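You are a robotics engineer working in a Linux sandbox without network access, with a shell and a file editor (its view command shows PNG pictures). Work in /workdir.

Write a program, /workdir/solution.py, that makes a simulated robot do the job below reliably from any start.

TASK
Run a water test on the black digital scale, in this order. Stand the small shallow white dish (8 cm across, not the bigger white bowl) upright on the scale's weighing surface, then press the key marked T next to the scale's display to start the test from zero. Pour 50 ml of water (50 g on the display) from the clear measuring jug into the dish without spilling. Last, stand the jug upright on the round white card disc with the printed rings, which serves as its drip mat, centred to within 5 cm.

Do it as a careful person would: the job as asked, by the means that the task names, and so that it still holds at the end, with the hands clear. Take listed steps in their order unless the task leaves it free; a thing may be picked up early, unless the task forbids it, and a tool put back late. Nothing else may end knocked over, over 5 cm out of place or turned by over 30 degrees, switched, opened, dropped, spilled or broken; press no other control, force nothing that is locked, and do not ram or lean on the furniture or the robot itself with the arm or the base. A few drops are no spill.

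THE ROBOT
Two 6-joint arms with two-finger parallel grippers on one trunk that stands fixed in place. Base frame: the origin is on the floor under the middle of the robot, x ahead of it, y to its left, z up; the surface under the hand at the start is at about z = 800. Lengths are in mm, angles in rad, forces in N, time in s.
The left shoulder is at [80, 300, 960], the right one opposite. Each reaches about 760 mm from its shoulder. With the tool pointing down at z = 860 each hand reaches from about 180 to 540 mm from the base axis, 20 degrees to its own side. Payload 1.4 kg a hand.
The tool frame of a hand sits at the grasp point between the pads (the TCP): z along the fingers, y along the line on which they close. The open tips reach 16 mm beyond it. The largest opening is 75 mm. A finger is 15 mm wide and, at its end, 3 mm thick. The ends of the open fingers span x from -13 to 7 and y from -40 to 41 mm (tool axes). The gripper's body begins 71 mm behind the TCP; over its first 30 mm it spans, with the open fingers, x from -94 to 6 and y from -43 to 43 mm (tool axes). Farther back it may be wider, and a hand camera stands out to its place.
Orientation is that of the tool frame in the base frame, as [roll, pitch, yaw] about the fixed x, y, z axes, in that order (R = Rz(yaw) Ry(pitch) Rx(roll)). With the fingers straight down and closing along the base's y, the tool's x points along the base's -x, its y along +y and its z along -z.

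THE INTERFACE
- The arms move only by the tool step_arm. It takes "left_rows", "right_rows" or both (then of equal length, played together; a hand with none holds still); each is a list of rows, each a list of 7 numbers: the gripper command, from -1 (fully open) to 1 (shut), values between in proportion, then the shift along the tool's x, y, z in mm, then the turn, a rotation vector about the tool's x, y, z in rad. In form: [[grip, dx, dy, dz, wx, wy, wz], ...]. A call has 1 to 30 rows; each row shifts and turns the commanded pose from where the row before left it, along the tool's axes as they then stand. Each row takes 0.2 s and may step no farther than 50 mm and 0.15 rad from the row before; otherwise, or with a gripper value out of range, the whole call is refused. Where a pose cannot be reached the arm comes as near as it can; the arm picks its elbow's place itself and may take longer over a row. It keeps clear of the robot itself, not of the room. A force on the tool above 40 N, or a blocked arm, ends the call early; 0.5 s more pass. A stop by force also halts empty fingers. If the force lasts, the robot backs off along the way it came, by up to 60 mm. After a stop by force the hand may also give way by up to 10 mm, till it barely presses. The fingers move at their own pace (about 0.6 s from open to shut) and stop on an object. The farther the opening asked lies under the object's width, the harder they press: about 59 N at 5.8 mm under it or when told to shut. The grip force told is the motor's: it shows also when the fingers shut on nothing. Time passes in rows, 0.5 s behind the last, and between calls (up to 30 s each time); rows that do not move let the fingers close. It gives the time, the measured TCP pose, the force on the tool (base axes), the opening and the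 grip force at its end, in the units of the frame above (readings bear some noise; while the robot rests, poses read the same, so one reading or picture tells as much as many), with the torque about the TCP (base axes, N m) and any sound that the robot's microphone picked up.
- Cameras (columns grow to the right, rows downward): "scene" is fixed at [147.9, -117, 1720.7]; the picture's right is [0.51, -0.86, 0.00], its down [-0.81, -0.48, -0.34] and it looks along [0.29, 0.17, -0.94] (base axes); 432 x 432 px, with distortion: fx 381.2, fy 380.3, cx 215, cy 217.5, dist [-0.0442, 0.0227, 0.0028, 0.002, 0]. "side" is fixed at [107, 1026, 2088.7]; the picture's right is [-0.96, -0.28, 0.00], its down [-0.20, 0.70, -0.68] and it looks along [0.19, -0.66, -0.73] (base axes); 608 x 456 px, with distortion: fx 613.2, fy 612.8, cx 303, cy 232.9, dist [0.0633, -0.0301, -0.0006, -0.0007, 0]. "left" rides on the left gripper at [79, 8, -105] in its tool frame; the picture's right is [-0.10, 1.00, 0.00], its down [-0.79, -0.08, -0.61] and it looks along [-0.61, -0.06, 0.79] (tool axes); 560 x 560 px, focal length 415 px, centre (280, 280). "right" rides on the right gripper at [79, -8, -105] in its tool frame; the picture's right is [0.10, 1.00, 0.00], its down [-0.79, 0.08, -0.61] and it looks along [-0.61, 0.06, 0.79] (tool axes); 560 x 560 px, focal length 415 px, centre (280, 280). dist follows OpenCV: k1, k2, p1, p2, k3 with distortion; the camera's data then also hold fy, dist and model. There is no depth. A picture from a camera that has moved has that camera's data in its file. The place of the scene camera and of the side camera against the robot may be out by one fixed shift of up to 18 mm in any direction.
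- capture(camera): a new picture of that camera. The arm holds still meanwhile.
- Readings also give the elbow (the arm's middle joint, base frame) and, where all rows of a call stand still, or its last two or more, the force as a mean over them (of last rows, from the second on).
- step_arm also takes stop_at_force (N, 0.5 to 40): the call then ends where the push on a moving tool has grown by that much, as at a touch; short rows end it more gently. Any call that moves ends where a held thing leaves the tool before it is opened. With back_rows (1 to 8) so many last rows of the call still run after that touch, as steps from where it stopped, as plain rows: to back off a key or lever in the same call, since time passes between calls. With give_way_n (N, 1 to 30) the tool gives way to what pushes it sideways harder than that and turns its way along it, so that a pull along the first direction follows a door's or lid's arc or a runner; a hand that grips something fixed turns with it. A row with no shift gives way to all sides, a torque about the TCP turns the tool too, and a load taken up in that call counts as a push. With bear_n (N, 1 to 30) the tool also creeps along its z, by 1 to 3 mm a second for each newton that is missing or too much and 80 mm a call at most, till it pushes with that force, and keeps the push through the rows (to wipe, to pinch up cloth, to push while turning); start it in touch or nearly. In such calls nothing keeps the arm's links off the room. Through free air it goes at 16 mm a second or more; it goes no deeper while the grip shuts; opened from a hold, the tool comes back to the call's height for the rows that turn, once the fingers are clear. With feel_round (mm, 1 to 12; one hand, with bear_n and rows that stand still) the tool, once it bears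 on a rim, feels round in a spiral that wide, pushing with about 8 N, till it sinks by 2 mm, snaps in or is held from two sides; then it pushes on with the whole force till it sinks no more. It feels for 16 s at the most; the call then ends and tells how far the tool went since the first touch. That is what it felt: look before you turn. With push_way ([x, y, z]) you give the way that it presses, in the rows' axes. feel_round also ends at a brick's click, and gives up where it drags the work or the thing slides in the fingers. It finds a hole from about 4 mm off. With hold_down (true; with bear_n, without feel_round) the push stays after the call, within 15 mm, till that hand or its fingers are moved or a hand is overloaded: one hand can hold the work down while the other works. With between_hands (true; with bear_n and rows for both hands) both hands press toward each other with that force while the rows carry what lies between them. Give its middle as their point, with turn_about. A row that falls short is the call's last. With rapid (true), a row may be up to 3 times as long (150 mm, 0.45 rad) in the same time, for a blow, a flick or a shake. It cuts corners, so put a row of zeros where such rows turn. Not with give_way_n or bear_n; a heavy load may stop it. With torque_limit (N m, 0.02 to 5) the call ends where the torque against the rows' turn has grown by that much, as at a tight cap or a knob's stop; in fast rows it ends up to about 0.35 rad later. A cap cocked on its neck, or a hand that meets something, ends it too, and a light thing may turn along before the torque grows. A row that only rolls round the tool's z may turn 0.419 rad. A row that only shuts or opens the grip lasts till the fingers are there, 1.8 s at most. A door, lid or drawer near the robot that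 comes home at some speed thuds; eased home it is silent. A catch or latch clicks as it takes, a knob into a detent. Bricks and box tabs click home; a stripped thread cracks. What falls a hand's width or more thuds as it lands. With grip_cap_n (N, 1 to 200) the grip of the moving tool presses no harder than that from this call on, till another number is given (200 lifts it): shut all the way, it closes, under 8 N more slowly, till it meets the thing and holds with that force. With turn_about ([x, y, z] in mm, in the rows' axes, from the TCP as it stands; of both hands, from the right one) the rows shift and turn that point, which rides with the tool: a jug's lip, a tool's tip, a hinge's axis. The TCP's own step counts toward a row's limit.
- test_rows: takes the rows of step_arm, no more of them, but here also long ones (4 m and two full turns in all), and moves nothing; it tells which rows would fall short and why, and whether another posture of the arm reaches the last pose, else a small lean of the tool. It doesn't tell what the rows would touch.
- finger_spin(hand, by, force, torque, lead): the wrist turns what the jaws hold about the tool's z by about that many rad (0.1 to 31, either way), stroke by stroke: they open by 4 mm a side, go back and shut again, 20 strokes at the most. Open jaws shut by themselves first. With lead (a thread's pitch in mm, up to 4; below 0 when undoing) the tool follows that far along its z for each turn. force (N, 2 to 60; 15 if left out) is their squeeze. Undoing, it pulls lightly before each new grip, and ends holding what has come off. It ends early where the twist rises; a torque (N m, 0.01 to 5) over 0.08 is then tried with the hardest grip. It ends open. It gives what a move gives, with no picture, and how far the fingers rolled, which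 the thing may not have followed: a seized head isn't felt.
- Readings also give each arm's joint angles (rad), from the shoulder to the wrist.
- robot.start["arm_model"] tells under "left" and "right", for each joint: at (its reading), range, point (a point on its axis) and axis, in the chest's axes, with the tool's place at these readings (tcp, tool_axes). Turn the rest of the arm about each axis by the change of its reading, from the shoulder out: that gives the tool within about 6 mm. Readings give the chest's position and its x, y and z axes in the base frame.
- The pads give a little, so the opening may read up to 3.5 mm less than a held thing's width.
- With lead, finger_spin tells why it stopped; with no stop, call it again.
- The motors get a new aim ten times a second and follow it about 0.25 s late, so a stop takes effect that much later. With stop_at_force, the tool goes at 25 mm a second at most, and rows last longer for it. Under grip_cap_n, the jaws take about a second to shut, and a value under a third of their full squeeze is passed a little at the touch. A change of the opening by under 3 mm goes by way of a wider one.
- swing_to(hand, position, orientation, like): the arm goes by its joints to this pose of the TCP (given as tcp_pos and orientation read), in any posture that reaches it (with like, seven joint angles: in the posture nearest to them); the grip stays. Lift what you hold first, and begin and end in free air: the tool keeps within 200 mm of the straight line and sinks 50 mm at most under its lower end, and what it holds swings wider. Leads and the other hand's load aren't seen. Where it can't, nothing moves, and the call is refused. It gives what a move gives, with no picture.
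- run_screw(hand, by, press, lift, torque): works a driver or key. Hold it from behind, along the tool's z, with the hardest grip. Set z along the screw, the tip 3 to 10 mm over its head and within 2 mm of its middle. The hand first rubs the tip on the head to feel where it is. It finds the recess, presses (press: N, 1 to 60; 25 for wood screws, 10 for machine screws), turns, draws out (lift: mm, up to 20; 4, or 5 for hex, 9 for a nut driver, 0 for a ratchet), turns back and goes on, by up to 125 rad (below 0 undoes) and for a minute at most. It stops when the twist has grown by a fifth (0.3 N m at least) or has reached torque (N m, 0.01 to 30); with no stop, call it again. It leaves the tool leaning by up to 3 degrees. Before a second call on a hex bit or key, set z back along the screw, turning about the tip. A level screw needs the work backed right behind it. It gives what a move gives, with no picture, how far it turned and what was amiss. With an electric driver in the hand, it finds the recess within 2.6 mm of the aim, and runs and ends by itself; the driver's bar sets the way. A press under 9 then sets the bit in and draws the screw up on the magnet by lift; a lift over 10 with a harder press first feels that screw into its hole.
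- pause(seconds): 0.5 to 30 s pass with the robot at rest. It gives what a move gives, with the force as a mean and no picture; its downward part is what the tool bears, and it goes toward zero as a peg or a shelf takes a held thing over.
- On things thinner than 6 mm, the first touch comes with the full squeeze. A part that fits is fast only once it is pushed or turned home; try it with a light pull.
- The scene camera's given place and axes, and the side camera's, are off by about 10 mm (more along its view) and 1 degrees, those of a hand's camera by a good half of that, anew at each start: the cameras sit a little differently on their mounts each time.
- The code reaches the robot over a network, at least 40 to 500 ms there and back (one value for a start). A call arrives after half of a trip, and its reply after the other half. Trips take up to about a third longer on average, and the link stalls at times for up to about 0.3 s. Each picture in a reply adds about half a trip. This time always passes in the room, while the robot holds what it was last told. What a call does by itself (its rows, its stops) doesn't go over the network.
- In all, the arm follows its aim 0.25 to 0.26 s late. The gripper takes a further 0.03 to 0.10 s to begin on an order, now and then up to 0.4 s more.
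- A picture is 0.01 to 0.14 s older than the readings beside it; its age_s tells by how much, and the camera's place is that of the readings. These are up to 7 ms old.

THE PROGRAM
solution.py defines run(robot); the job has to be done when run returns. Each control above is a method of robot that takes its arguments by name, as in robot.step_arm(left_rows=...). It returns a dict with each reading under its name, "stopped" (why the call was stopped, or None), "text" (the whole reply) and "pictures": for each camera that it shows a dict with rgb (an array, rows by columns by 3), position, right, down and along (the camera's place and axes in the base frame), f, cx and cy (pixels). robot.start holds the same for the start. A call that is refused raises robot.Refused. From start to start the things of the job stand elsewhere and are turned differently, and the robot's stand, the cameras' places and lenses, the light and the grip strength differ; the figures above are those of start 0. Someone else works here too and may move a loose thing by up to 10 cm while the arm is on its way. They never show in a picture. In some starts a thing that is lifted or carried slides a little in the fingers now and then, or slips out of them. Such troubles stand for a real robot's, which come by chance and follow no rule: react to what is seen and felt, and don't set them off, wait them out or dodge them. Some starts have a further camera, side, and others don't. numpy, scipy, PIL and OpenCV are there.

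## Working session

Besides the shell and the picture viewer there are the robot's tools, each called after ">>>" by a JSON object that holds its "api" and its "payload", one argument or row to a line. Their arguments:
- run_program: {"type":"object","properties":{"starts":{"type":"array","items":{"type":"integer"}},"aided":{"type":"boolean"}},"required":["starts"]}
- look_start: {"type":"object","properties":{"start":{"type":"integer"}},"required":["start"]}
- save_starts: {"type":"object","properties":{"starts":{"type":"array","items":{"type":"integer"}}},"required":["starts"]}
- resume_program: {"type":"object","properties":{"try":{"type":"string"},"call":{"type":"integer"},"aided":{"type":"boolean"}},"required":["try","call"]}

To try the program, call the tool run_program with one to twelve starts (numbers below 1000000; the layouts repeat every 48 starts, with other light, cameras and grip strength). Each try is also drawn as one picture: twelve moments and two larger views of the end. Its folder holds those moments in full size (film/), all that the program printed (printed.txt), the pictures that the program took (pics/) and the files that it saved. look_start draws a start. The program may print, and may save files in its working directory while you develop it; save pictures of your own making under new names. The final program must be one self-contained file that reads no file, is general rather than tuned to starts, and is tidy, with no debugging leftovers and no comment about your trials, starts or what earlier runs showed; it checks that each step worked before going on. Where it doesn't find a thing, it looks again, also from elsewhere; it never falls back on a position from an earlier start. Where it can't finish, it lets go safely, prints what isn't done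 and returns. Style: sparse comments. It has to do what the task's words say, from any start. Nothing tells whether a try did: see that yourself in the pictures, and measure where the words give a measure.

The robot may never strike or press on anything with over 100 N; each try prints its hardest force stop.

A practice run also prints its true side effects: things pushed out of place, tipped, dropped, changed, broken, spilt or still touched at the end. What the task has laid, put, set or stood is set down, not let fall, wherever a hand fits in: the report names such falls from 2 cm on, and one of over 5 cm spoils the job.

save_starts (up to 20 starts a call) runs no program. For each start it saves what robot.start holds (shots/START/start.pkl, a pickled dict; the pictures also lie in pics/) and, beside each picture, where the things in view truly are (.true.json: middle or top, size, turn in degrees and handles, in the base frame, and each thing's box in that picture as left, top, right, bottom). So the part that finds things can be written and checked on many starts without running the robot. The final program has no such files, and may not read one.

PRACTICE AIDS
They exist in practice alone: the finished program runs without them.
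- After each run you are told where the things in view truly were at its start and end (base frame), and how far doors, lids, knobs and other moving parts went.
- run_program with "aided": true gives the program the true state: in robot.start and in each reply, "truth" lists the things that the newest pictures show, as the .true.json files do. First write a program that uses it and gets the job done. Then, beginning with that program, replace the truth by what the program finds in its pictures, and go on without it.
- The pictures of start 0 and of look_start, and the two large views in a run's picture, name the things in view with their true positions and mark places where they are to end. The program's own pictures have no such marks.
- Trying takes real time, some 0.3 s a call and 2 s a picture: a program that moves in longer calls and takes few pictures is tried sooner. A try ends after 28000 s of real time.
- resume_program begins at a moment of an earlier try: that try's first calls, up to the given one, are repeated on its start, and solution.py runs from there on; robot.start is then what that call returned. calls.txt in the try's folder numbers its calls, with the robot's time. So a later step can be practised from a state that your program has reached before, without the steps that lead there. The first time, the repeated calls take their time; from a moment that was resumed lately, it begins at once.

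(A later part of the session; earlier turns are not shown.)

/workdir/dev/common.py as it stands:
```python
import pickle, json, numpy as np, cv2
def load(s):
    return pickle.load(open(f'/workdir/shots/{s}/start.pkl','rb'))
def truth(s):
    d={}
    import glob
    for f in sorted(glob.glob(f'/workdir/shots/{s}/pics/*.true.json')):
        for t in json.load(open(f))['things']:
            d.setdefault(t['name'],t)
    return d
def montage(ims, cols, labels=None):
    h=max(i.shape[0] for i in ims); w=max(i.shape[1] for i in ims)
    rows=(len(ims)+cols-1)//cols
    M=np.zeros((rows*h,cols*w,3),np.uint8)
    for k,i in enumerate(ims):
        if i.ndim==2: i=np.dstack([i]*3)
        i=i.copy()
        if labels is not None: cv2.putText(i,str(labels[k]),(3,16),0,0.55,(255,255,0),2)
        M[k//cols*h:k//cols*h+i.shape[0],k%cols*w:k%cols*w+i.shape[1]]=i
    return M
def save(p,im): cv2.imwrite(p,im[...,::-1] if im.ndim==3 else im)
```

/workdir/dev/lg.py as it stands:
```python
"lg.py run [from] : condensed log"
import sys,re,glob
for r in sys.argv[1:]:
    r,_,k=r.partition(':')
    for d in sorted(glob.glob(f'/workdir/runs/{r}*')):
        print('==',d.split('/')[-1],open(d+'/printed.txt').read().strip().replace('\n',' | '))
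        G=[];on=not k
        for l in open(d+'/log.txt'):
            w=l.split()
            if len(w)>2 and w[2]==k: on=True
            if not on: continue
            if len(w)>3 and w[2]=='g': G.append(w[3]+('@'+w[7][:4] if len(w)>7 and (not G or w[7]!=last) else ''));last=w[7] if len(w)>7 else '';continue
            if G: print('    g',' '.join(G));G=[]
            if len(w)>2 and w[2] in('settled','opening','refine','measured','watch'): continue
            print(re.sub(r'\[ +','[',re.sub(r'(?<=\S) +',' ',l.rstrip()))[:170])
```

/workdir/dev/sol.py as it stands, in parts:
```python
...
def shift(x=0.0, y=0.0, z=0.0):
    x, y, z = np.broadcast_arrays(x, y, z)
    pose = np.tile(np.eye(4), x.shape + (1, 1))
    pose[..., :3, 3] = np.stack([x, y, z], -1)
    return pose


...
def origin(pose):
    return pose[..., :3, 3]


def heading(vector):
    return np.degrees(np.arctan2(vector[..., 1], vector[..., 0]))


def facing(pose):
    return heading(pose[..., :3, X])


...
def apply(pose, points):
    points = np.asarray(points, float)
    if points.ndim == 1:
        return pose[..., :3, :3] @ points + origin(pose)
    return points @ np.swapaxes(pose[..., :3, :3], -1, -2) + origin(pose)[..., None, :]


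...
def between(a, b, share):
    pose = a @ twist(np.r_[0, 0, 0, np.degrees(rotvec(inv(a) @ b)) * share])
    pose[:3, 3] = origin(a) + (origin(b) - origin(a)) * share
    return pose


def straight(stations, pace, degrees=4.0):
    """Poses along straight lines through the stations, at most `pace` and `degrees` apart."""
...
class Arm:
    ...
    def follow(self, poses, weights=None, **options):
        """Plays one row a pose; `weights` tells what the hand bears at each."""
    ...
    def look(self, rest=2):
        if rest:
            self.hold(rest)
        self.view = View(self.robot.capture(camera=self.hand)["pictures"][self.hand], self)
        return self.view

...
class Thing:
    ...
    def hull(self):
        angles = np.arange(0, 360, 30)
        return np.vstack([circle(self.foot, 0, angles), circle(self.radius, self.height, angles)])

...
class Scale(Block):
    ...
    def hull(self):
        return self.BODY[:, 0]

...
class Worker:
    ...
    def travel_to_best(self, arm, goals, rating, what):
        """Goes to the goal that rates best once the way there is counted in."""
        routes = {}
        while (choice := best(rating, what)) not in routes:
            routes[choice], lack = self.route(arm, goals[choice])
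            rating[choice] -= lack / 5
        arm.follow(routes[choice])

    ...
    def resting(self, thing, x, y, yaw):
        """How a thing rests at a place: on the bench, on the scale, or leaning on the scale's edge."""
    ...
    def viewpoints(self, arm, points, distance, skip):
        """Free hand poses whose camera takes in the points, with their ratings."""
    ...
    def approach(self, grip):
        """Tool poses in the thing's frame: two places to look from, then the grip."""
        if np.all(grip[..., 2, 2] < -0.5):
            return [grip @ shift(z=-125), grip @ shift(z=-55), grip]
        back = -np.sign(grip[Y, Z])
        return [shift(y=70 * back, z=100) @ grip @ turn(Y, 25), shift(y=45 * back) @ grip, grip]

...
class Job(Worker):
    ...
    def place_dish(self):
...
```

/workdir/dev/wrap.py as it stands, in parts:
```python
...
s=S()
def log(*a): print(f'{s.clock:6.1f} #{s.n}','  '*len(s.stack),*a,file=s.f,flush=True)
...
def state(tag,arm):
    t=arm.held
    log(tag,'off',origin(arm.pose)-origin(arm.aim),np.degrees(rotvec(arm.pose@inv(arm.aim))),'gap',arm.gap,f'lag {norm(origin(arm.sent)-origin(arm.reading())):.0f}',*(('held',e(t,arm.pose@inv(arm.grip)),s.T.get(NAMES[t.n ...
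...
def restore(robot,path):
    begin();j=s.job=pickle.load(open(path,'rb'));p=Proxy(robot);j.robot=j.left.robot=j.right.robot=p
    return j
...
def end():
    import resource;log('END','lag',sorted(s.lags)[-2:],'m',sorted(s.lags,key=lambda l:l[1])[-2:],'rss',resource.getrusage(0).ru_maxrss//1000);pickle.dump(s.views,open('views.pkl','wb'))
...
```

>>> {"api": "run_program", "payload": {
  "starts": [151,161,191,147],
  "aided": true
}}

```text
start 151: the program ran to its end; ended at 316 s after 265 calls; force stops 0; side effects: none; picture: runs/047_start151/film.png
truly, at the start (base frame, mm): dip dish middle [519.0, 234.0, 815.0], turned -76.0 degrees; kitchen scale pan top [708.0, -10.0, 818.0], turned -90.0 degrees; kitchen scale tare button middle [604.0, -65.0, 819.0], slid to -0.0 (shut 0.0, open 2.0); measuring jug middle [500.0, -213.0, 872.0], turned 159.0 degrees; braiding disc middle [755.0, -266.0, 801.0], turned 81.0 degrees; spray bottle middle [455.0, 475.0, 935.0], turned -180.0 degrees; spray bottle trigger middle [492.0, 475.0, 1025.0], turned to -0.0 degrees (shut 0.0, open 20.0); sponge middle [565.0, 475.0, 816.0]; gift box lid middle [695.0, 205.0, 824.0], turned -86.0 degrees; silver bangle middle [695.0, 380.0, 804.0], turned -90.0 degrees; gift box middle [695.0, 205.0, 815.0], turned -86.0 degrees; resin pendant middle [763.0, 323.0, 803.0], turned -30.0 degrees; silver ring middle [765.0, 380.0, 803.0], turned -90.0 degrees; copper wire reel middle [790.0, 235.0, 810.0], turned -90.0 degrees; kitchen scale middle [690.0, -10.0, 809.0], turned -90.0 degrees
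truly, at the end (base frame, mm): dip dish middle [697.0, -22.0, 833.0], turned -106.0 degrees; kitchen scale pan top [708.0, -10.0, 818.0], turned -90.0 degrees; kitchen scale tare button middle [604.0, -65.0, 819.0], slid to -0.0 (shut 0.0, open 2.0); measuring jug middle [749.0, -273.0, 874.0], turned -116.0 degrees; braiding disc middle [755.0, -266.0, 801.0], turned 81.0 degrees; spray bottle trigger middle [492.0, 475.0, 1025.0], turned to -0.0 degrees (shut 0.0, open 20.0); spray bottle middle [455.0, 475.0, 935.0], turned -180.0 degrees
truly, parts that move: kitchen scale tare button slides from 0 (shut) to 2 (open) mm: -0 at the start, -0 to 0.3 on the way, -0 at the end; spray bottle trigger turns from 0 (shut) to 20 (open) degrees: -0 at the start, -0 to -0 on the way, -0 at the end; tweezer leg turns from 0 (shut) to 8 (open) degrees: -0 at the start, -0 to -0 on the way, -0 at the end; head pin bag zip turns from 0 (shut) to 80 (open) degrees: -0 at the start, -0 to -0 on the way, -0 at the end; amber bracelet first link turns from 0 (shut) to 100 (open) degrees: -0 at the start, -0 to -0 on the way, -0 at the end; eye pin bag zip turns from 0 (shut) to 80 (open) degrees: -0 at the start, -0 to -0 on the way, -0 at the end; dark bracelet last link turns from 0 (shut) to 100 (open) degrees: -0 at the start, -0 to -0 on the way, -0 at the end; green bag zip turns from 0 (shut) to 80 (open) degrees: -0 at the start, -0 to -0 on the way, -0 at the end
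the display shows 50 g
done

start 161: the program ran to its end; ended at 391 s after 213 calls; force stops 0; side effects: none; picture: runs/047_start161/film.png
truly, at the start (base frame, mm): dip dish middle [448.0, 141.0, 815.0], turned 62.0 degrees; kitchen scale pan top [658.0, -60.0, 818.0], turned -90.0 degrees; kitchen scale tare button middle [554.0, -115.0, 819.0], slid to -0.0 (shut 0.0, open 2.0); measuring jug middle [500.0, -258.0, 872.0], turned 6.0 degrees; braiding disc middle [631.0, -233.0, 801.0], turned -79.0 degrees; spray bottle middle [405.0, 425.0, 935.0], turned -180.0 degrees; sponge middle [515.0, 425.0, 816.0]; silver bangle middle [645.0, 330.0, 804.0], turned -90.0 degrees; gift box lid middle [645.0, 155.0, 824.0], turned -86.0 degrees; gift box middle [645.0, 155.0, 815.0], turned -86.0 degrees; resin pendant middle [713.0, 273.0, 803.0], turned -30.0 degrees; silver ring middle [715.0, 330.0, 803.0], turned -90.0 degrees; copper wire reel middle [740.0, 185.0, 810.0], turned -90.0 degrees; polishing cloth middle [729.0, 532.0, 810.0], its own corners [[635.0, 578.0, 811.0], [678.0, 447.0, 803.0], [783.0, 418.0, 808.0], [818.0, 601.0, 804.0]], 62% lying open; kitchen scale middle [640.0, -60.0, 809.0], turned -90.0 degrees
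truly, at the end (base frame, mm): dip dish middle [652.0, -57.0, 833.0], turned 37.0 degrees; kitchen scale pan top [658.0, -60.0, 818.0], turned -90.0 degrees; kitchen scale tare button middle [554.0, -115.0, 819.0], slid to -0.0 (shut 0.0, open 2.0); measuring jug middle [624.0, -243.0, 874.0], turned -112.0 degrees; braiding disc middle [631.0, -233.0, 801.0], turned -79.0 degrees; spray bottle middle [405.0, 425.0, 935.0], turned -180.0 degrees; sponge middle [515.0, 425.0, 816.0]
truly, parts that move: kitchen scale tare button slides from 0 (shut) to 2 (open) mm: -0 at the start, -0 to 1.1 on the way, -0 at the end; spray bottle trigger turns from 0 (shut) to 20 (open) degrees: -0 at the start, -0 to -0 on the way, -0 at the end; tweezer leg turns from 0 (shut) to 8 (open) degrees: -0 at the start, -0 to -0 on the way, -0 at the end; eye pin bag zip turns from 0 (shut) to 80 (open) degrees: -0 at the start, -0 to -0 on the way, -0 at the end; dark bracelet last link turns from 0 (shut) to 100 (open) degrees: -0 at the start, -0 to -0 on the way, -0 at the end; green bag zip turns from 0 (shut) to 80 (open) degrees: -0 at the start, -0 to -0 on the way, -0 at the end
the display shows 48 g
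done

start 191: the program ran to its end; ended at 575 s after 415 calls; force stops 0; side effects: none; picture: runs/047_start191/film.png
truly, at the start (base frame, mm): dip dish middle [539.0, 182.0, 815.0], turned 133.0 degrees; kitchen scale pan top [708.0, -10.0, 818.0], turned -90.0 degrees; kitchen scale tare button middle [604.0, -65.0, 819.0], slid to -0.0 (shut 0.0, open 2.0); measuring jug middle [425.0, -244.0, 872.0], turned -158.0 degrees; braiding disc middle [725.0, -261.0, 801.0], turned 34.0 degrees; spray bottle middle [455.0, 475.0, 935.0], turned -180.0 degrees; spray bottle trigger middle [492.0, 475.0, 1025.0], turned to -0.0 degrees (shut 0.0, open 20.0); sponge middle [565.0, 475.0, 816.0]; gift box lid middle [695.0, 205.0, 824.0], turned -86.0 degrees; silver bangle middle [695.0, 380.0, 804.0], turned -90.0 degrees; gift box middle [695.0, 205.0, 815.0], turned -86.0 degrees; resin pendant middle [763.0, 323.0, 803.0], turned -30.0 degrees; steel bench block middle [695.0, -620.0, 810.0], turned -85.0 degrees; silver ring middle [765.0, 380.0, 803.0], turned -90.0 degrees; chasing hammer middle [423.0, -847.0, 812.0], turned 88.0 degrees; copper wire reel middle [790.0, 235.0, 810.0], turned -90.0 degrees
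truly, at the end (base frame, mm): dip dish middle [685.0, -11.0, 833.0], turned 46.0 degrees; kitchen scale pan top [708.0, -10.0, 818.0], turned -90.0 degrees; kitchen scale tare button middle [604.0, -65.0, 819.0], slid to -0.0 (shut 0.0, open 2.0); measuring jug middle [718.0, -266.0, 874.0], turned -115.0 degrees; braiding disc middle [725.0, -261.0, 801.0], turned 34.0 degrees; spray bottle trigger middle [492.0, 475.0, 1025.0], turned to -0.0 degrees (shut 0.0, open 20.0); spray bottle middle [455.0, 475.0, 935.0], turned -180.0 degrees
truly, parts that move: kitchen scale tare button slides from 0 (shut) to 2 (open) mm: -0 at the start, -0 to 1.5 on the way, -0 at the end; spray bottle trigger turns from 0 (shut) to 20 (open) degrees: -0 at the start, -0 to -0 on the way, -0 at the end; tweezer leg turns from 0 (shut) to 8 (open) degrees: -0 at the start, -0 to -0 on the way, -0 at the end; head pin bag zip turns from 0 (shut) to 80 (open) degrees: -0 at the start, -0 to -0 on the way, -0 at the end; amber bracelet first link turns from 0 (shut) to 100 (open) degrees: -0 at the start, -0 to -0 on the way, -0 at the end; amber bracelet second link turns from 0 (shut) to 100 (open) degrees: -0 at the start, -0 to -0 on the way, -0 at the end; dark bracelet last link turns from 0 (shut) to 100 (open) degrees: -0 at the start, -0 to -0 on the way, -0 at the end; green bag zip turns from 0 (shut) to 80 (open) degrees: -0 at the start, -0 to -0 on the way, -0 at the end
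the dish does not stay on the pan
the left arm was stopped: stopped in row 11 (left hand): the held thing left the tool; the commanded pose is now the measured one
the dish does not stay on the pan
the display shows 51 g
done

start 147: the program ran to its end; ended at 335 s after 238 calls; force stops 0; side effects: none; picture: runs/047_start147/film.png
truly, at the start (base frame, mm): dip dish middle [462.0, 248.0, 815.0], turned -167.0 degrees; kitchen scale pan top [608.0, 40.0, 818.0], turned -90.0 degrees; kitchen scale tare button middle [504.0, -15.0, 819.0], slid to -0.0 (shut 0.0, open 2.0); measuring jug middle [356.0, -132.0, 872.0], turned -98.0 degrees; braiding disc middle [496.0, -250.0, 801.0], turned -31.0 degrees; gift box lid middle [595.0, 255.0, 824.0], turned -86.0 degrees; gift box middle [595.0, 255.0, 815.0], turned -86.0 degrees; spray bottle middle [355.0, 525.0, 935.0], turned -180.0 degrees; sponge middle [465.0, 525.0, 816.0]; silver bangle middle [595.0, 430.0, 804.0], turned -90.0 degrees; spray bottle trigger middle [392.0, 525.0, 1025.0], turned to -0.0 degrees (shut 0.0, open 20.0); resin pendant middle [663.0, 373.0, 803.0], turned -30.0 degrees; copper wire reel middle [690.0, 285.0, 810.0], turned -90.0 degrees; silver ring middle [665.0, 430.0, 803.0], turned -90.0 degrees; kitchen scale middle [590.0, 40.0, 809.0], turned -90.0 degrees; steel bench block middle [595.0, -570.0, 810.0], turned -85.0 degrees
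truly, at the end (base frame, mm): dip dish middle [606.0, 40.0, 833.0], turned 169.0 degrees; kitchen scale pan top [608.0, 40.0, 818.0], turned -90.0 degrees; kitchen scale tare button middle [504.0, -15.0, 819.0], slid to -0.0 (shut 0.0, open 2.0); measuring jug middle [498.0, -257.0, 874.0], turned -102.0 degrees; braiding disc middle [496.0, -250.0, 801.0], turned -31.0 degrees; spray bottle trigger middle [392.0, 525.0, 1025.0], turned to -0.0 degrees (shut 0.0, open 20.0); spray bottle middle [355.0, 525.0, 935.0], turned -180.0 degrees; sponge middle [465.0, 525.0, 816.0]
truly, parts that move: kitchen scale tare button slides from 0 (shut) to 2 (open) mm: -0 at the start, -0 to 1.1 on the way, -0 at the end; spray bottle trigger turns from 0 (shut) to 20 (open) degrees: -0 at the start, -0 to -0 on the way, -0 at the end; eye pin bag zip turns from 0 (shut) to 80 (open) degrees: -0 at the start, -0 to -0 on the way, -0 at the end; dark bracelet last link turns from 0 (shut) to 100 (open) degrees: -0 at the start, -0 to -0 on the way, -0 at the end; tweezer leg turns from 0 (shut) to 8 (open) degrees: -0 at the start, -0 to -0 on the way, -0 at the end; earring hook turns from 0 (shut) to 80 (open) degrees: 0 at the start, 0 to 0 on the way, 0 at the end; head pin bag zip turns from 0 (shut) to 80 (open) degrees: -0 at the start, -0 to -0 on the way, -0 at the end; amber bracelet first link turns from 0 (shut) to 100 (open) degrees: -0 at the start, -0 to -0 on the way, -0 at the end
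the display shows 50 g
done
```

```bash
cd /workdir/dev; python brief.py 047; python lg.py 047_start191:place_dish | cut -c1-170 | head -90
```

```text
== 047_start147
   334.8 #238 END lag [(42, -26, 154), (44, -18, 220)] m [(40, -25, 216), (44, -18, 220)] rss 493
   min sscale:0.77 sdish:0.71 sdisc:0.81 sjug:0.36 sNone:0.44 fdish:0.68 fjug:0.40 | err seardi:3#75 gras:4#150 carr:12#222 meas:3#159 rele:9#224 searsc:4#92 searju:3#230 | onset ('2', '53.0') [('50', '48.9')]
== 047_start151
   315.6 #265 END lag [(51, -21, 242), (51, -20, 243)] m [(51, -20, 243), (49, -20, 247)] rss 469
   min sscale:0.77 sdish:0.75 sdisc:0.79 sjug:0.44 sNone:0.51 fdish:0.72 fjug:0.37 | err gras:3#63 carr:8#146 meas:3#147 rele:8#119 seardi:3#75 searsc:3#90 searju:2#257 | onset ('6', '53.5') [('50', '48.5')]
== 047_start161
   390.9 #213 END lag [(42, -37, 191), (44, -28, 195)] m [(40, -21, 152), (37, -21, 156)] rss 478
   min sscale:0.82 sdish:0.75 sdisc:0.66 sjug:0.45 sNone:0.52 fdish:0.77 fjug:0.37 | err seardi:4#209 gras:5#145 carr:5#122 meas:4#153 rele:6#124 searsc:4#95 searju:2#205 | onset ('7', '52.4') [('48', '47.6')]
== 047_start191
   201.4 #123 FAIL the dish does not stay on the pan
   225.5 #142 STOPPED stopped in row 11 (left hand): the held thing left the tool; the commanded pose is now the measured one
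   225.5 #142 FAIL the left arm was stopped: stopped in row 11 (left hand): the held thing left the tool; the commanded pose is now the measured one
   332.4 #223 FAIL the dish does not stay on the pan
   575.0 #415 END lag [(44, -29, 397), (44, -25, 393)] m [(44, -29, 397), (44, -25, 393)] rss 460
   min sscale:0.80 sdish:0.69 sdisc:0.82 sjug:0.43 sNone:0.47 fdish:0.53 fjug:0.43 | err seardi:5#77 gras:22#91 carr:57#162 meas:11#141 rele:75#169 searsc:4#322 searju:4#407 | onset ('2', '52.7') [('51', '48.6')]
== 047_start191 the dish does not stay on the pan | the left arm was stopped: stopped in row 11 (left hand): the held thing left the tool; the commanded pose is now the m
  71.8 #49 place_dish
  71.8 #49 locate left dish
 105.4 #52 search dish 0.79 err [-2.4 -0.4 0. ] tilt 0/0
 105.4 #52 grasp left dish left
 120.9 #66 grasped off [2.1 -0.9 5.7] [-0.3 -0.6 0.2] gap 3.6 lag 2 held err [-2.6 1. 5.1] tilt 1/3 [799.0, 833.0]
 127.4 #67 carried off [-2.4 -0.9 9.7] [-0. -0.1 -0.1] gap 2.9 lag 9 held err [-4.4 2.2 5. ] tilt 24/24 [827.0, 902.0]
 130.2 #71 fit dish 0.58 err [-5. -2. 4.] tilt 23/24
 130.2 #71 set_down left
 133.8 #72 carried off [6. -1.9 5.1] [-0.8 -2.1 0.3] gap 2.9 lag 18 held err [-5.7 -2.6 3.6] tilt 22/28 [804.0, 881.0]
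 133.8 #73 MOVED dip dish [699.0, -11.0, 842.0] 102.0 -> [704.0, -8.0, 833.0] 113.0 0
 135.7 #74 MOVED dip dish [704.0, -8.0, 833.0] 113.0 -> [678.0, -4.0, 833.0] 100.0 0
 138.2 #74 released err [13.1 -11.3 0. ] tilt 0/0
 138.2 #74 locate left dish
 140.8 #77 search dish 0.75 err [-4.9 0.7 0. ] tilt 0/0
 140.8 #77 grasp left dish left
 156.9 #91 grasped off [-5.1 1.5 -8.2] [0.1 1.4 0. ] gap 7.9 lag 16 held err [-2.7 0.2 -22. ] tilt 1/33 [801.0, 891.0]
 159.3 #92 carried off [1.6 -2.8 13.8] [-1. -1.2 -0.3] gap 7.9 lag 5 held err [-0.6 0.4 -5.8] tilt 26/36 [834.0, 927.0]
 161.3 #95 fit dish 0.71 err [-3.2 2.5 0.6] tilt 29/34
 161.3 #95 set_down left
 164.5 #96 carried off [3.5 0.2 3.7] [-0.4 -1. 0.3] gap 7.9 lag 18 held err [-3.8 0.8 1.7] tilt 29/34 [798.0, 890.0]
 164.5 #97 MOVED dip dish [692.0, -10.0, 844.0] 92.0 -> [701.0, -17.0, 833.0] 97.0 0
 166.4 #98 MOVED dip dish [701.0, -17.0, 833.0] 97.0 -> [664.0, -2.0, 833.0] 86.0 0
 168.9 #98 released err [26. -12.3 0. ] tilt 0/0
 168.9 #98 locate left dish
 171.7 #101 search dish 0.75 err [-4. -0. 0.] tilt 0/0
 171.7 #101 grasp left dish left
 187.1 #115 grasped off [-0.8 0.5 -2.2] [0.1 0.7 -0. ] gap 2.9 lag 9 held err [-8.4 3.3 -10.6] tilt 1/22 [806.0, 875.0]
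 190.3 #116 carried off [0.4 -1.9 6.7] [-0.2 -0.2 0.2] gap 2.9 lag 5 held err [-4.5 4.4 7.1] tilt 24/23 [825.0, 896.0]
 193.2 #120 fit dish 0.60 err [-5.4 -0.6 6.6] tilt 24/22
 193.2 #120 set_down left
 197.0 #121 carried off [4.9 -2.2 8.4] [-0.6 -1.7 -0.2] gap 2.9 lag 18 held err [-7.4 -2.7 5.9] tilt 20/26 [808.0, 875.0]
 197.0 #122 MOVED dip dish [700.0, -12.0, 842.0] 79.0 -> [706.0, -6.0, 833.0] 96.0 0
 198.9 #123 MOVED dip dish [706.0, -6.0, 833.0] 96.0 -> [672.0, -2.0, 833.0] 84.0 0
 201.4 #123 released err [19.4 -13.5 0. ] tilt 0/0
 201.4 #123 FAIL the dish does not stay on the pan
 201.4 #123 place_dish
 201.4 #123 locate left dish
 204.0 #126 search dish 0.74 err [-4.3 -0.2 0. ] tilt 0/0
 204.0 #126 grasp left dish left
 215.8 #136 grasped off [-0.2 1.1 -0.3] [-0.2 0.3 -0.4] gap 4.0 lag 4 held err [-8.4 3.4 -8.5] tilt 0/23 [807.0, 875.0]
 219.0 #137 carried off [-0.1 1.6 1.6] [-0. -0.3 -0.2] gap 4.0 lag 8 held err [-5.2 3.7 7. ] tilt 24/23 [821.0, 889.0]
 222.1 #141 fit dish 0.59 err [-8.5 0.1 7.2] tilt 25/23
 222.1 #141 set_down left
 225.5 #142 STOPPED stopped in row 11 (left hand): the held thing left the tool; the commanded pose is now the measured one
 225.5 #142 FAIL the left arm was stopped: stopped in row 11 (left hand): the held thing left the tool; the commanded pose is now the measured one
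 225.5 #143 MOVED dip dish [714.0, -17.0, 833.0] 72.0 -> [716.0, -19.0, 833.0] 73.0 0
 229.7 #144 released err [-21. 3.3 0. ] tilt 0/0
 229.7 #144 place_dish
 229.7 #144 locate left dish
 232.1 #147 search dish 0.74 err [-5. 0.9 0. ] tilt 0/0
 232.1 #147 grasp left dish left
 239.1 #156 MOVED dip dish [716.0, -19.0, 833.0] 73.0 -> [724.0, -24.0, 833.0] 75.0 0
 242.5 #159 MOVED dip dish [724.0, -24.0, 833.0] 75.0 -> [721.0, -23.0, 833.0] 74.0 0
 248.5 #161 grasped off [-0.4 -0.6 -4.3] [0.5 0.4 -0.4] gap 3.2 lag 3 held err [1.6 0.5 -13.8] tilt 1/29 [805.0, 880.0]
 251.1 #162 carried off [9.8 -3.5 30.3] [-1.6 -4.2 -0.4] gap 3.2 lag 22 held err [19.2 -9.3 52.4] tilt 28/22 [808.0, 874.0]
 254.1 #166 fit dish 0.76 err [-3. 1. -1.1] tilt 21/22
 254.1 #166 set_down left
 258.1 #167 carried off [2. -1.2 1.7] [-0.2 -0.2 0.3] gap 3.2 lag 28 held err [-2.3 0. 0.5] tilt 22/24 [805.0, 877.0]
 258.1 #168 MOVED dip dish [690.0, -14.0, 841.0] 87.0 -> [696.0, -18.0, 833.0] 86.0 0
 260.1 #169 MOVED dip dish [696.0, -18.0, 833.0] 86.0 -> [628.0, 25.0, 833.0] 91.0 0
 262.8 #169 released err [62.6 -40.5 0. ] tilt 0/0
 262.8 #169 locate left dish
 265.4 #172 search dish 0.69 err [-4.1 -0.8 0. ] tilt 0/0
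 268.3 #175 search dish 0.76 err [-4.8 -1.1 0. ] tilt 0/0
 268.3 #175 grasp left dish left
 283.2 #188 grasped off [0.5 0.6 2.1] [0.3 0.2 0.1] gap 3.2 lag 3 held err [-4.7 4.5 -2.2] tilt 0/11 [812.0, 862.0]
 286.9 #189 carried off [0.3 -0.5 3.1] [-0.2 0. 0.1] gap 3.2 lag 6 held err [-2.6 3.8 5.4] tilt 24/22 [822.0, 893.0]
 289.7 #193 fit dish 0.60 err [-5.3 -0.1 4.7] tilt 24/22
 289.7 #193 set_down left
 293.4 #194 carried off [3.1 -2.4 7.1] [-0.5 -1.4 0.4] gap 3.2 lag 21 held err [-6.9 -3.6 5.3] tilt 19/25 [809.0, 874.0]
 293.4 #195 MOVED dip dish [698.0, -11.0, 841.0] 77.0 -> [702.0, -8.0, 833.0] 88.0 1
 295.3 #196 MOVED dip dish [702.0, -8.0, 833.0] 88.0 -> [649.0, 6.0, 833.0] 77.0 0
 297.9 #196 released err [42.4 -21.5 0. ] tilt 0/0
 297.9 #196 locate left dish
 300.5 #199 search dish 0.75 err [-4.3 0.2 0. ] tilt 0/0
 303.6 #202 search dish 0.74 err [-4. -0.4 0. ] tilt 0/0
 303.6 #202 grasp left dish left
 319.4 #216 grasped off [-2.6 1.8 -6.2] [0.4 0.8 0.2] gap 11.5 lag 5 held err [-0.7 4.1 -8.8] tilt 1/5 [815.0, 855.0]
 322.9 #217 carried off [-1.6 0.2 4. ] [0.2 0. 0.3] gap 11.5 lag 7 held err [2.6 2.6 3.2] tilt 24/12 [836.0, 885.0]
 324.8 #220 fit dish 0.53 err [-1.3 -6.9 2.6] tilt 20/12
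 324.8 #220 set_down left
 328.0 #221 carried off [1.5 -1.4 1.9] [0.1 -0.9 -0.1] gap 11.5 lag 17 held err [-1.7 -6.9 2.6] tilt 19/14 [810.0, 866.0]
 328.0 #222 MOVED dip dish [691.0, -7.0, 838.0] 55.0 -> [694.0, -7.0, 833.0] 56.0 0
 329.9 #223 MOVED dip dish [694.0, -7.0, 833.0] 56.0 -> [679.0, 0.0, 833.0] 55.0 0
 332.4 #223 released err [12.4 -15.5 0. ] tilt 0/0
 332.4 #223 FAIL the dish does not stay on the pan
 332.4 #223 place_dish
 332.4 #223 locate left dish
 335.2 #226 search dish 0.75 err [-4.6 -0.2 0. ] tilt 0/0
```

```bash
cd /workdir/runs/047_start191; sed -n 68,80p calls.txt | cut -c1-400; ls pics | head -80 | tr '\n' ' '; ls film; ls *.pkl; grep -n "#7[0-4] " log.txt | cut -c1-200
```

```text
68 128.3 s step_arm
69 129.2 s step_arm
70 130.2 s step_arm
71 130.4 s capture
72 133.8 s step_arm
73 135.7 s step_arm
74 138.2 s step_arm
75 139.7 s step_arm
76 140.8 s step_arm
77 140.9 s capture
78 142.9 s step_arm
79 143.1 s capture
80 144.7 s step_arm
000_left.json 000_left.png 000_right.json 000_right.png 000_scene.json 000_scene.png 000_side.json 000_side.png 009_left.json 009_left.png 013_left.json 013_left.png 016_left.json 016_left.png 020_left.json 020_left.png 023_left.json 023_left.png 027_left.json 027_left.png 030_left.json 030_left.png 035_right.json 035_right.png 039_right.json 039_right.png 042_right.json 042_right.png 046_right.json 046_right.png 049_right.json 049_right.png 053_right.json 053_right.png 056_right.json 056_right.png 059_scene.json 059_scene.png 063_left.json 063_left.png 065_left.json 065_left.png 067_left.json 067_left.png 070_left.json 070_left.png 072_left.json 072_left.png 085_left.json 085_left.png 092_left.json 092_left.png 095_left.json 095_left.png 097_left.json 097_left.png 099_left.json 099_left.png 101_left.json 101_left.png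 113_left.json 113_left.png 120_left.json 120_left.png 122_left.json 122_left.png 124_left.json 124_left.png 126_left.json 126_left.png 129_left.json 129_left.png 141_left.json 141_left.png 148_left.json 148_left.png 150_left.json 150_left.png 152_left.json 152_left.png 00_0s.png
01_27s.png
02_56s.png
03_104s.png
04_136s.png
05_169s.png
06_201s.png
07_251s.png
08_311s.png
09_387s.png
10_483s.png
11_575s.png
cal.pkl
snap123.pkl
snap144.pkl
snap223.pkl
snap248.pkl
snap268.pkl
snap328.pkl
snap397.pkl
snap49.pkl
views.pkl
27: 130.2 #71      fit dish 0.58 err [-5. -2.  4.] tilt 23/24
28: 130.2 #71    measured off [-0.2 -1.5 -1. ] [-0.1 -0.1 -0.2] gap 2.9 lag 7 held err [-5. -2.  4.] tilt 23/24 [817.0, 891.0]
29: 130.2 #71    set_down left 
30: 133.8 #72      carried off [ 6.  -1.9  5.1] [-0.8 -2.1  0.3] gap 2.9 lag 18 held err [-5.7 -2.6  3.6] tilt 22/28 [804.0, 881.0]
31: 133.8 #73      MOVED dip dish [699.0, -11.0, 842.0] 102.0 -> [704.0, -8.0, 833.0] 113.0 0
32: 135.7 #74      MOVED dip dish [704.0, -8.0, 833.0] 113.0 -> [678.0, -4.0, 833.0] 100.0 0
33: 138.2 #74      released err [ 13.1 -11.3   0. ] tilt 0/0
34: 138.2 #74    locate left dish
```

View /workdir/runs/047_start191/film.png

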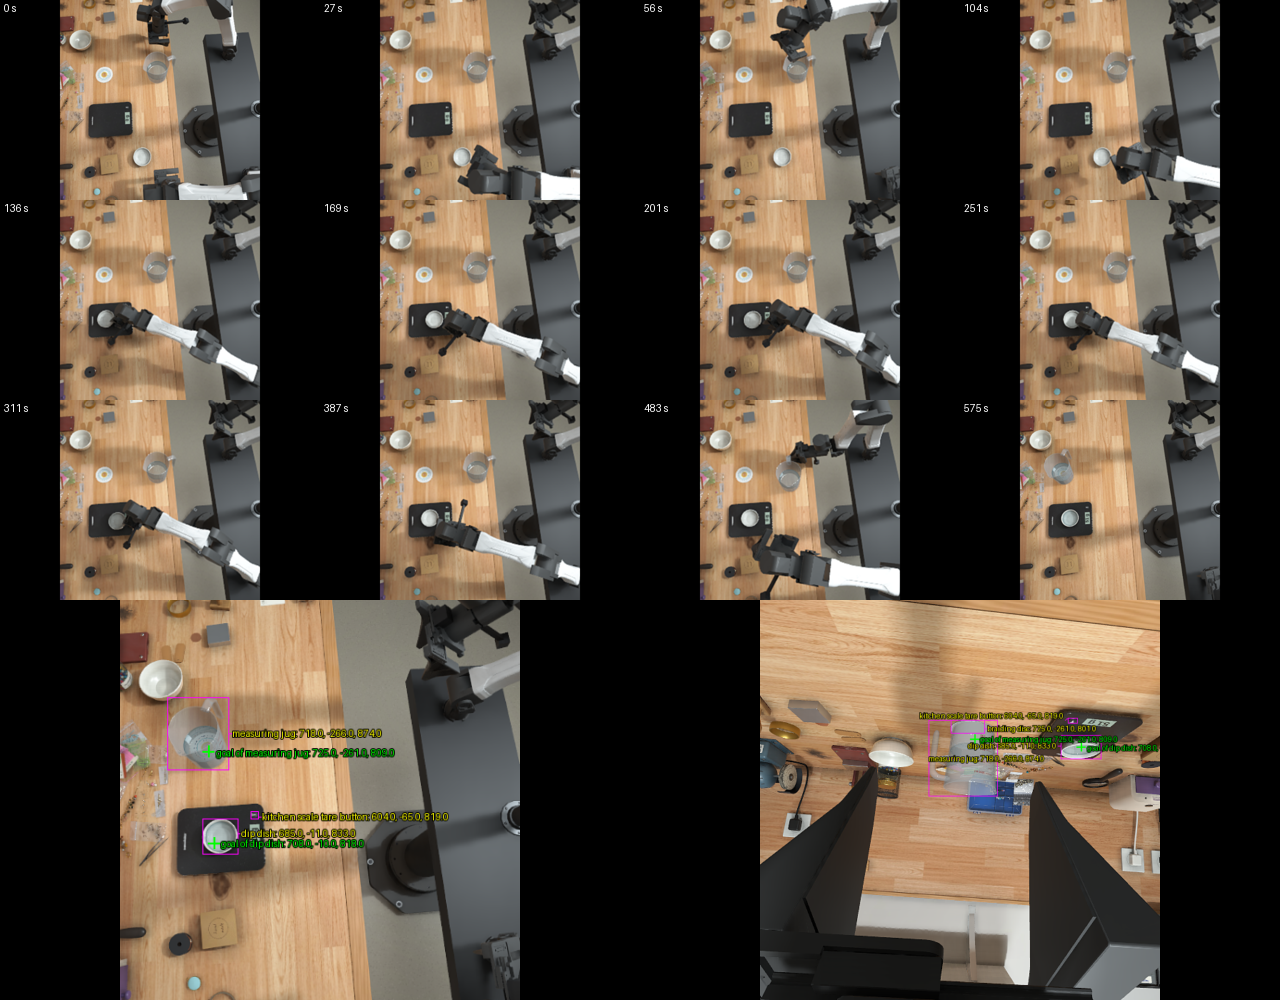

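```bash
cd /workdir/dev; cat exp.py | head -30; cat > exp3.py <<'E'
import wrap,sol,numpy as np
from wrap import *
def run(robot):
    s.drops={}
    j=restore(robot,'/workdir/runs/047_start191/snap49.pkl')
    _park=Job.park
    def rel(self,arm):
        r=self.right
        tgt=origin(arm.aim)
        az=heading(tgt-arm.shoulder)
        r.opening=75
        poses,rating=self.viewpoints(r,apply(arm.aim@inv(arm.grip),self.dish.hull()),230,self.things)
        eye=origin(poses@r.mount)-tgt
        rating=rating-np.abs(wrap_(heading(eye)-(az-100)))/8-eye[:,2]/norm(eye,axis=1)*14
        self.travel_to_best(r,poses,rating,'x');r.look()
        thing, frame = arm.held, arm.aim @ inv(arm.grip)
        far, near, grip = self.approach(arm.grip)
        thing.pose = self.resting(thing, *origin(frame)[:2], facing(frame))
        settling = origin(thing.pose @ grip) - origin(arm.aim)
        log('settling',settling,'axis',arm.aim[:3,2])
        frame = shift(*settling * (0 < settling[Z] < 15)) @ frame
        arm.held, arm.weight, arm.opening = None, 0.0, thing.opening
        arm.follow([between(arm.aim, frame @ grip, share) for share in (0, 0.3, 0.7, 1, 1)], grip_cap_n=200)
        state('open',arm);log(origin(arm.pose));r.look(0);arm.look(0)
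        P=np.concatenate([straight([arm.aim, frame @ near], 10), straight([frame @ near, frame @ far], 25)])
        for k in range(0,len(P),2):
            arm.follow(P[k:k+2]);state('back',arm);log(origin(arm.pose),arm.reply['left_force']);r.look(0)
        raise SystemExit
    Job.release=rel
    try: j.place_dish()
    except SystemExit: pass
    finally: end()
wrap_=sol.wrap
E
cat > ../solution.py <<'E'
import sys; sys.path.insert(0,'/workdir/dev')
from exp3 import run
E
grep -n "snap49\|place_dish" ../runs/047_start191/log.txt | head -3; sed -n 47,52p ../runs/047_start191/calls.txt
```

```text
import sol,numpy as np,time
from sol import *
import wrap as W
def make(snap,beyond,dz,top,rate,hold):
    def run(robot):
        j=W.restore(robot,snap);arm=j.right
        _,spot,az=j.plan_pour(origin(j.dish.pose))
        spot=origin(j.dish.pose)+apply(turn(Z,az),(beyond,0,dz))
        def tip(*t): arm.follow([pouring_pose(spot,az,x)@arm.grip for x in t])
        arm.line(pouring_pose(spot+[0,0,-dz],az,40)@arm.grip,pouring_pose(spot,az,46)@arm.grip,pace=4);arm.settle(1,3);j.weigh()
        W.log('lip',apply(arm.pose@inv(arm.grip),Jug.LIP),'dish',origin(j.dish.pose),az)
        tip(*np.arange(46,top+.01,rate));t0=time.process_time()
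        for k in range(hold):
            if j.weigh()>=46: break
        W.log('cpu',time.process_time()-t0,k)
        tip(top-3,top-6);j.weigh();j.weigh();j.weigh();arm.hold(8);j.weigh()
        tip(*range(46,19,-3));j.weigh()
        W.end()
    return run
14:  71.8 #49  place_dish
73: 201.4 #123  place_dish
93: 229.7 #144  place_dish
47 68.2 s capture
48 71.8 s step_arm
49 84.6 s capture
50 104.3 s step_arm
51 105.4 s step_arm
52 105.5 s capture
```

>>> {"api": "resume_program", "payload": {
  "try": "047_start191",
  "call": 49,
  "aided": true
}}

```text
start 191: the program ran to its end; ended at 129 s after 38 calls; force stops 0; side effects: none; picture: runs/048_start191/film.png
truly, at the start (base frame, mm): dip dish middle [539.0, 182.0, 815.0], turned 133.0 degrees; kitchen scale pan top [708.0, -10.0, 818.0], turned -90.0 degrees; kitchen scale tare button middle [604.0, -65.0, 819.0], slid to -0.0 (shut 0.0, open 2.0); measuring jug middle [425.0, -244.0, 872.0], turned -158.0 degrees; braiding disc middle [725.0, -261.0, 801.0], turned 34.0 degrees; spray bottle middle [455.0, 475.0, 935.0], turned -180.0 degrees; spray bottle trigger middle [492.0, 475.0, 1025.0], turned to -0.0 degrees (shut 0.0, open 20.0); sponge middle [565.0, 475.0, 816.0]; gift box lid middle [695.0, 205.0, 824.0], turned -86.0 degrees; silver bangle middle [695.0, 380.0, 804.0], turned -90.0 degrees; gift box middle [695.0, 205.0, 815.0], turned -86.0 degrees; resin pendant middle [763.0, 323.0, 803.0], turned -30.0 degrees; steel bench block middle [695.0, -620.0, 810.0], turned -85.0 degrees; silver ring middle [765.0, 380.0, 803.0], turned -90.0 degrees; chasing hammer middle [423.0, -847.0, 812.0], turned 88.0 degrees; copper wire reel middle [790.0, 235.0,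 810.0], turned -90.0 degrees
truly, at the end (base frame, mm): dip dish middle [692.0, -4.0, 833.0], turned 106.0 degrees; kitchen scale pan top [708.0, -10.0, 818.0], turned -90.0 degrees; kitchen scale tare button middle [604.0, -65.0, 819.0], slid to -0.0 (shut 0.0, open 2.0); measuring jug middle [425.0, -244.0, 872.0], turned -158.0 degrees; braiding disc middle [725.0, -261.0, 801.0], turned 34.0 degrees; kitchen scale middle [690.0, -10.0, 809.0], turned -90.0 degrees; gift box lid middle [695.0, 205.0, 824.0], turned -86.0 degrees; gift box middle [695.0, 205.0, 815.0], turned -86.0 degrees; copper wire reel middle [790.0, 235.0, 810.0], turned -90.0 degrees; tweezers middle [862.0, 7.0, 803.0], turned -90.0 degrees; tweezer leg middle [873.0, 9.0, 803.0], turned to -0.0 degrees (shut 0.0, open 8.0); head pin middle [863.0, -38.0, 803.0], turned -90.0 degrees; head pin middle [865.0, -43.0, 803.0], turned -90.0 degrees; head pin bag middle [881.0, -45.0, 803.0], turned -90.0 degrees; crimp tube packet middle [853.0, -118.0, 804.0], turned -90.0 degrees; resin pendant middle [763.0, 323.0, 803.0], turned -30.0 degrees
truly, parts that move: kitchen scale tare button slides from 0 (shut) to 2 (open) mm: -0 at the start, -0 to -0 on the way, -0 at the end; spray bottle trigger turns from 0 (shut) to 20 (open) degrees: -0 at the start, -0 to -0 on the way, -0 at the end; tweezer leg turns from 0 (shut) to 8 (open) degrees: -0 at the start, -0 to -0 on the way, -0 at the end; head pin bag zip turns from 0 (shut) to 80 (open) degrees: -0 at the start, -0 to -0 on the way, -0 at the end; amber bracelet first link turns from 0 (shut) to 100 (open) degrees: -0 at the start, -0 to -0 on the way, -0 at the end; amber bracelet second link turns from 0 (shut) to 100 (open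) degrees: -0 at the start, -0 to -0 on the way, -0 at the end
```

```bash
cd /workdir/dev; tail -32 ../runs/048_start191/log.txt | cut -c1-170; python - <<'E'
import glob,cv2,numpy as np
from common import save,montage
fs=sorted(glob.glob('/workdir/runs/048_start191/pics/*_right.png'))[-8:]
print(fs)
ims=[cv2.imread(f)[...,::-1][20:340,120:440] for f in fs]
save('m.png',montage([cv2.resize(i,(400,400)) for i in ims],4,[f[-13:] for f in fs]))
E
```

```text
  84.6 #0    locate left dish
  89.4 #3      search dish 0.79 err [-3.  -0.4  0. ] tilt 0/0
  89.4 #3    grasp left dish  left
  91.5 #5        refine dish 0.81 err [-1.7 -0.7  0. ] tilt 0/0
  93.2 #7        refine dish 0.80 err [-1.2 -1.6  0. ] tilt 0/0
  94.7 #9        refine dish 0.80 err [-0.2  0.2  0. ] tilt 0/0
  96.3 #11        refine dish 0.75 err [ 0.3 -1.9  0. ] tilt 0/0
 100.5 #15      settled off [-0.8  0.1 -1. ] [ 0.1  0.1 -0.2] gap 29.9 lag 5
 103.7 #16      opening 0 off [-1.1  0.5 -1.6] [ 0.2  0.1 -0. ] gap 11.2 lag 4 held err [ 0.3  0.6 -1.6] tilt 0/1 [800.0, 831.0]
 103.7 #16    grasped off [-1.1  0.5 -1.6] [ 0.2  0.1 -0. ] gap 11.2 lag 4 held err [ 0.3  0.6 -1.6] tilt 0/1 [800.0, 831.0]
 110.3 #17    carried off [ 1.2 -1.4  6.7] [ 0.2 -0.4 -0. ] gap 9.0 lag 5 held err [-1.8  0.8  1.1] tilt 24/21 [831.0, 900.0]
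 112.0 #19    settled off [-2.4  0.4 -5.9] [ 0.3  0.6 -0.2] gap 9.0 lag 13 held err [-0.4  1.5  0.9] tilt 23/20 [819.0, 887.0]
 113.1 #21      fit dish 0.54 err [-3.8 -2.6  4.1] tilt 21/20
 113.1 #21    measured off [-2.3  0.5 -5.7] [ 0.3  0.6 -0.2] gap 9.0 lag 13 held err [-3.8 -2.6  4.1] tilt 21/20 [819.0, 887.0]
 113.1 #21    set_down left 
 116.3 #22      carried off [ 4.8 -0.5  5.3] [-0.6 -1.7  0.2] gap 9.0 lag 17 held err [-6.  -4.2  4.4] tilt 22/23 [806.0, 876.0]
 120.3 #25      settling [ 3.5 -3.1  7.9] axis [ 0.5 -0.3 -0.8]
 120.3 #26      MOVED dip dish [698.0, -8.0, 841.0] 104.0 -> [705.0, -8.0, 833.0] 109.0 0
 122.4 #26      open off [3.2 0.3 4.7] [-0.2 -0.9  0.1] gap 30.2 lag 11
 122.4 #26      [667.6  14.6 843.4]
 122.4 #29      MOVED dip dish [705.0, -8.0, 833.0] 109.0 -> [692.0, -4.0, 833.0] 106.0 1
 124.0 #29      back off [ 3.9  0.2 -3.5] [-0.3 -1.2  0.1] gap 30.2 lag 5
 124.0 #29      [658.9  20.5 849.8] [8.7, -5.3, -0.5]
 125.3 #31      back off [-0.   1.2 -8.5] [0.3 0.  0. ] gap 30.2 lag 8
 125.3 #31      [645.6  27.6 859.3] [8.2, -4.2, -0.5]
 126.6 #33      back off [-0.7  1.1 -9.6] [0.4 0.3 0. ] gap 30.2 lag 9
 126.6 #33      [635.5  33.4 872.7] [7.7, -3.9, 0.8]
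 127.9 #35      back off [-0.4  0.1 -7.6] [0.2 0.2 0. ] gap 30.2 lag 6
 127.9 #35      [612.   47.8 911.8] [9.2, -5.5, -0.4]
 129.0 #37      back off [-0.2 -0.3 -8.6] [0.2 0.2 0.1] gap 30.2 lag 7
 129.0 #37      [600.2  55.  929.3] [6.7, -3.6, -0.3]
 129.0 #38  END lag [] m [] rss 165
['/workdir/runs/048_start191/pics/090_right.png', '/workdir/runs/048_start191/pics/093_right.png', '/workdir/runs/048_start191/pics/096_right.png', '/workdir/runs/048_start191/pics/098_right.png', '/workdir/runs/048_start191/pics/100_right.png', '/workdir/runs/048_start191/pics/102_right.png', '/workdir/runs/048_start191/pics/105_right.png']
```

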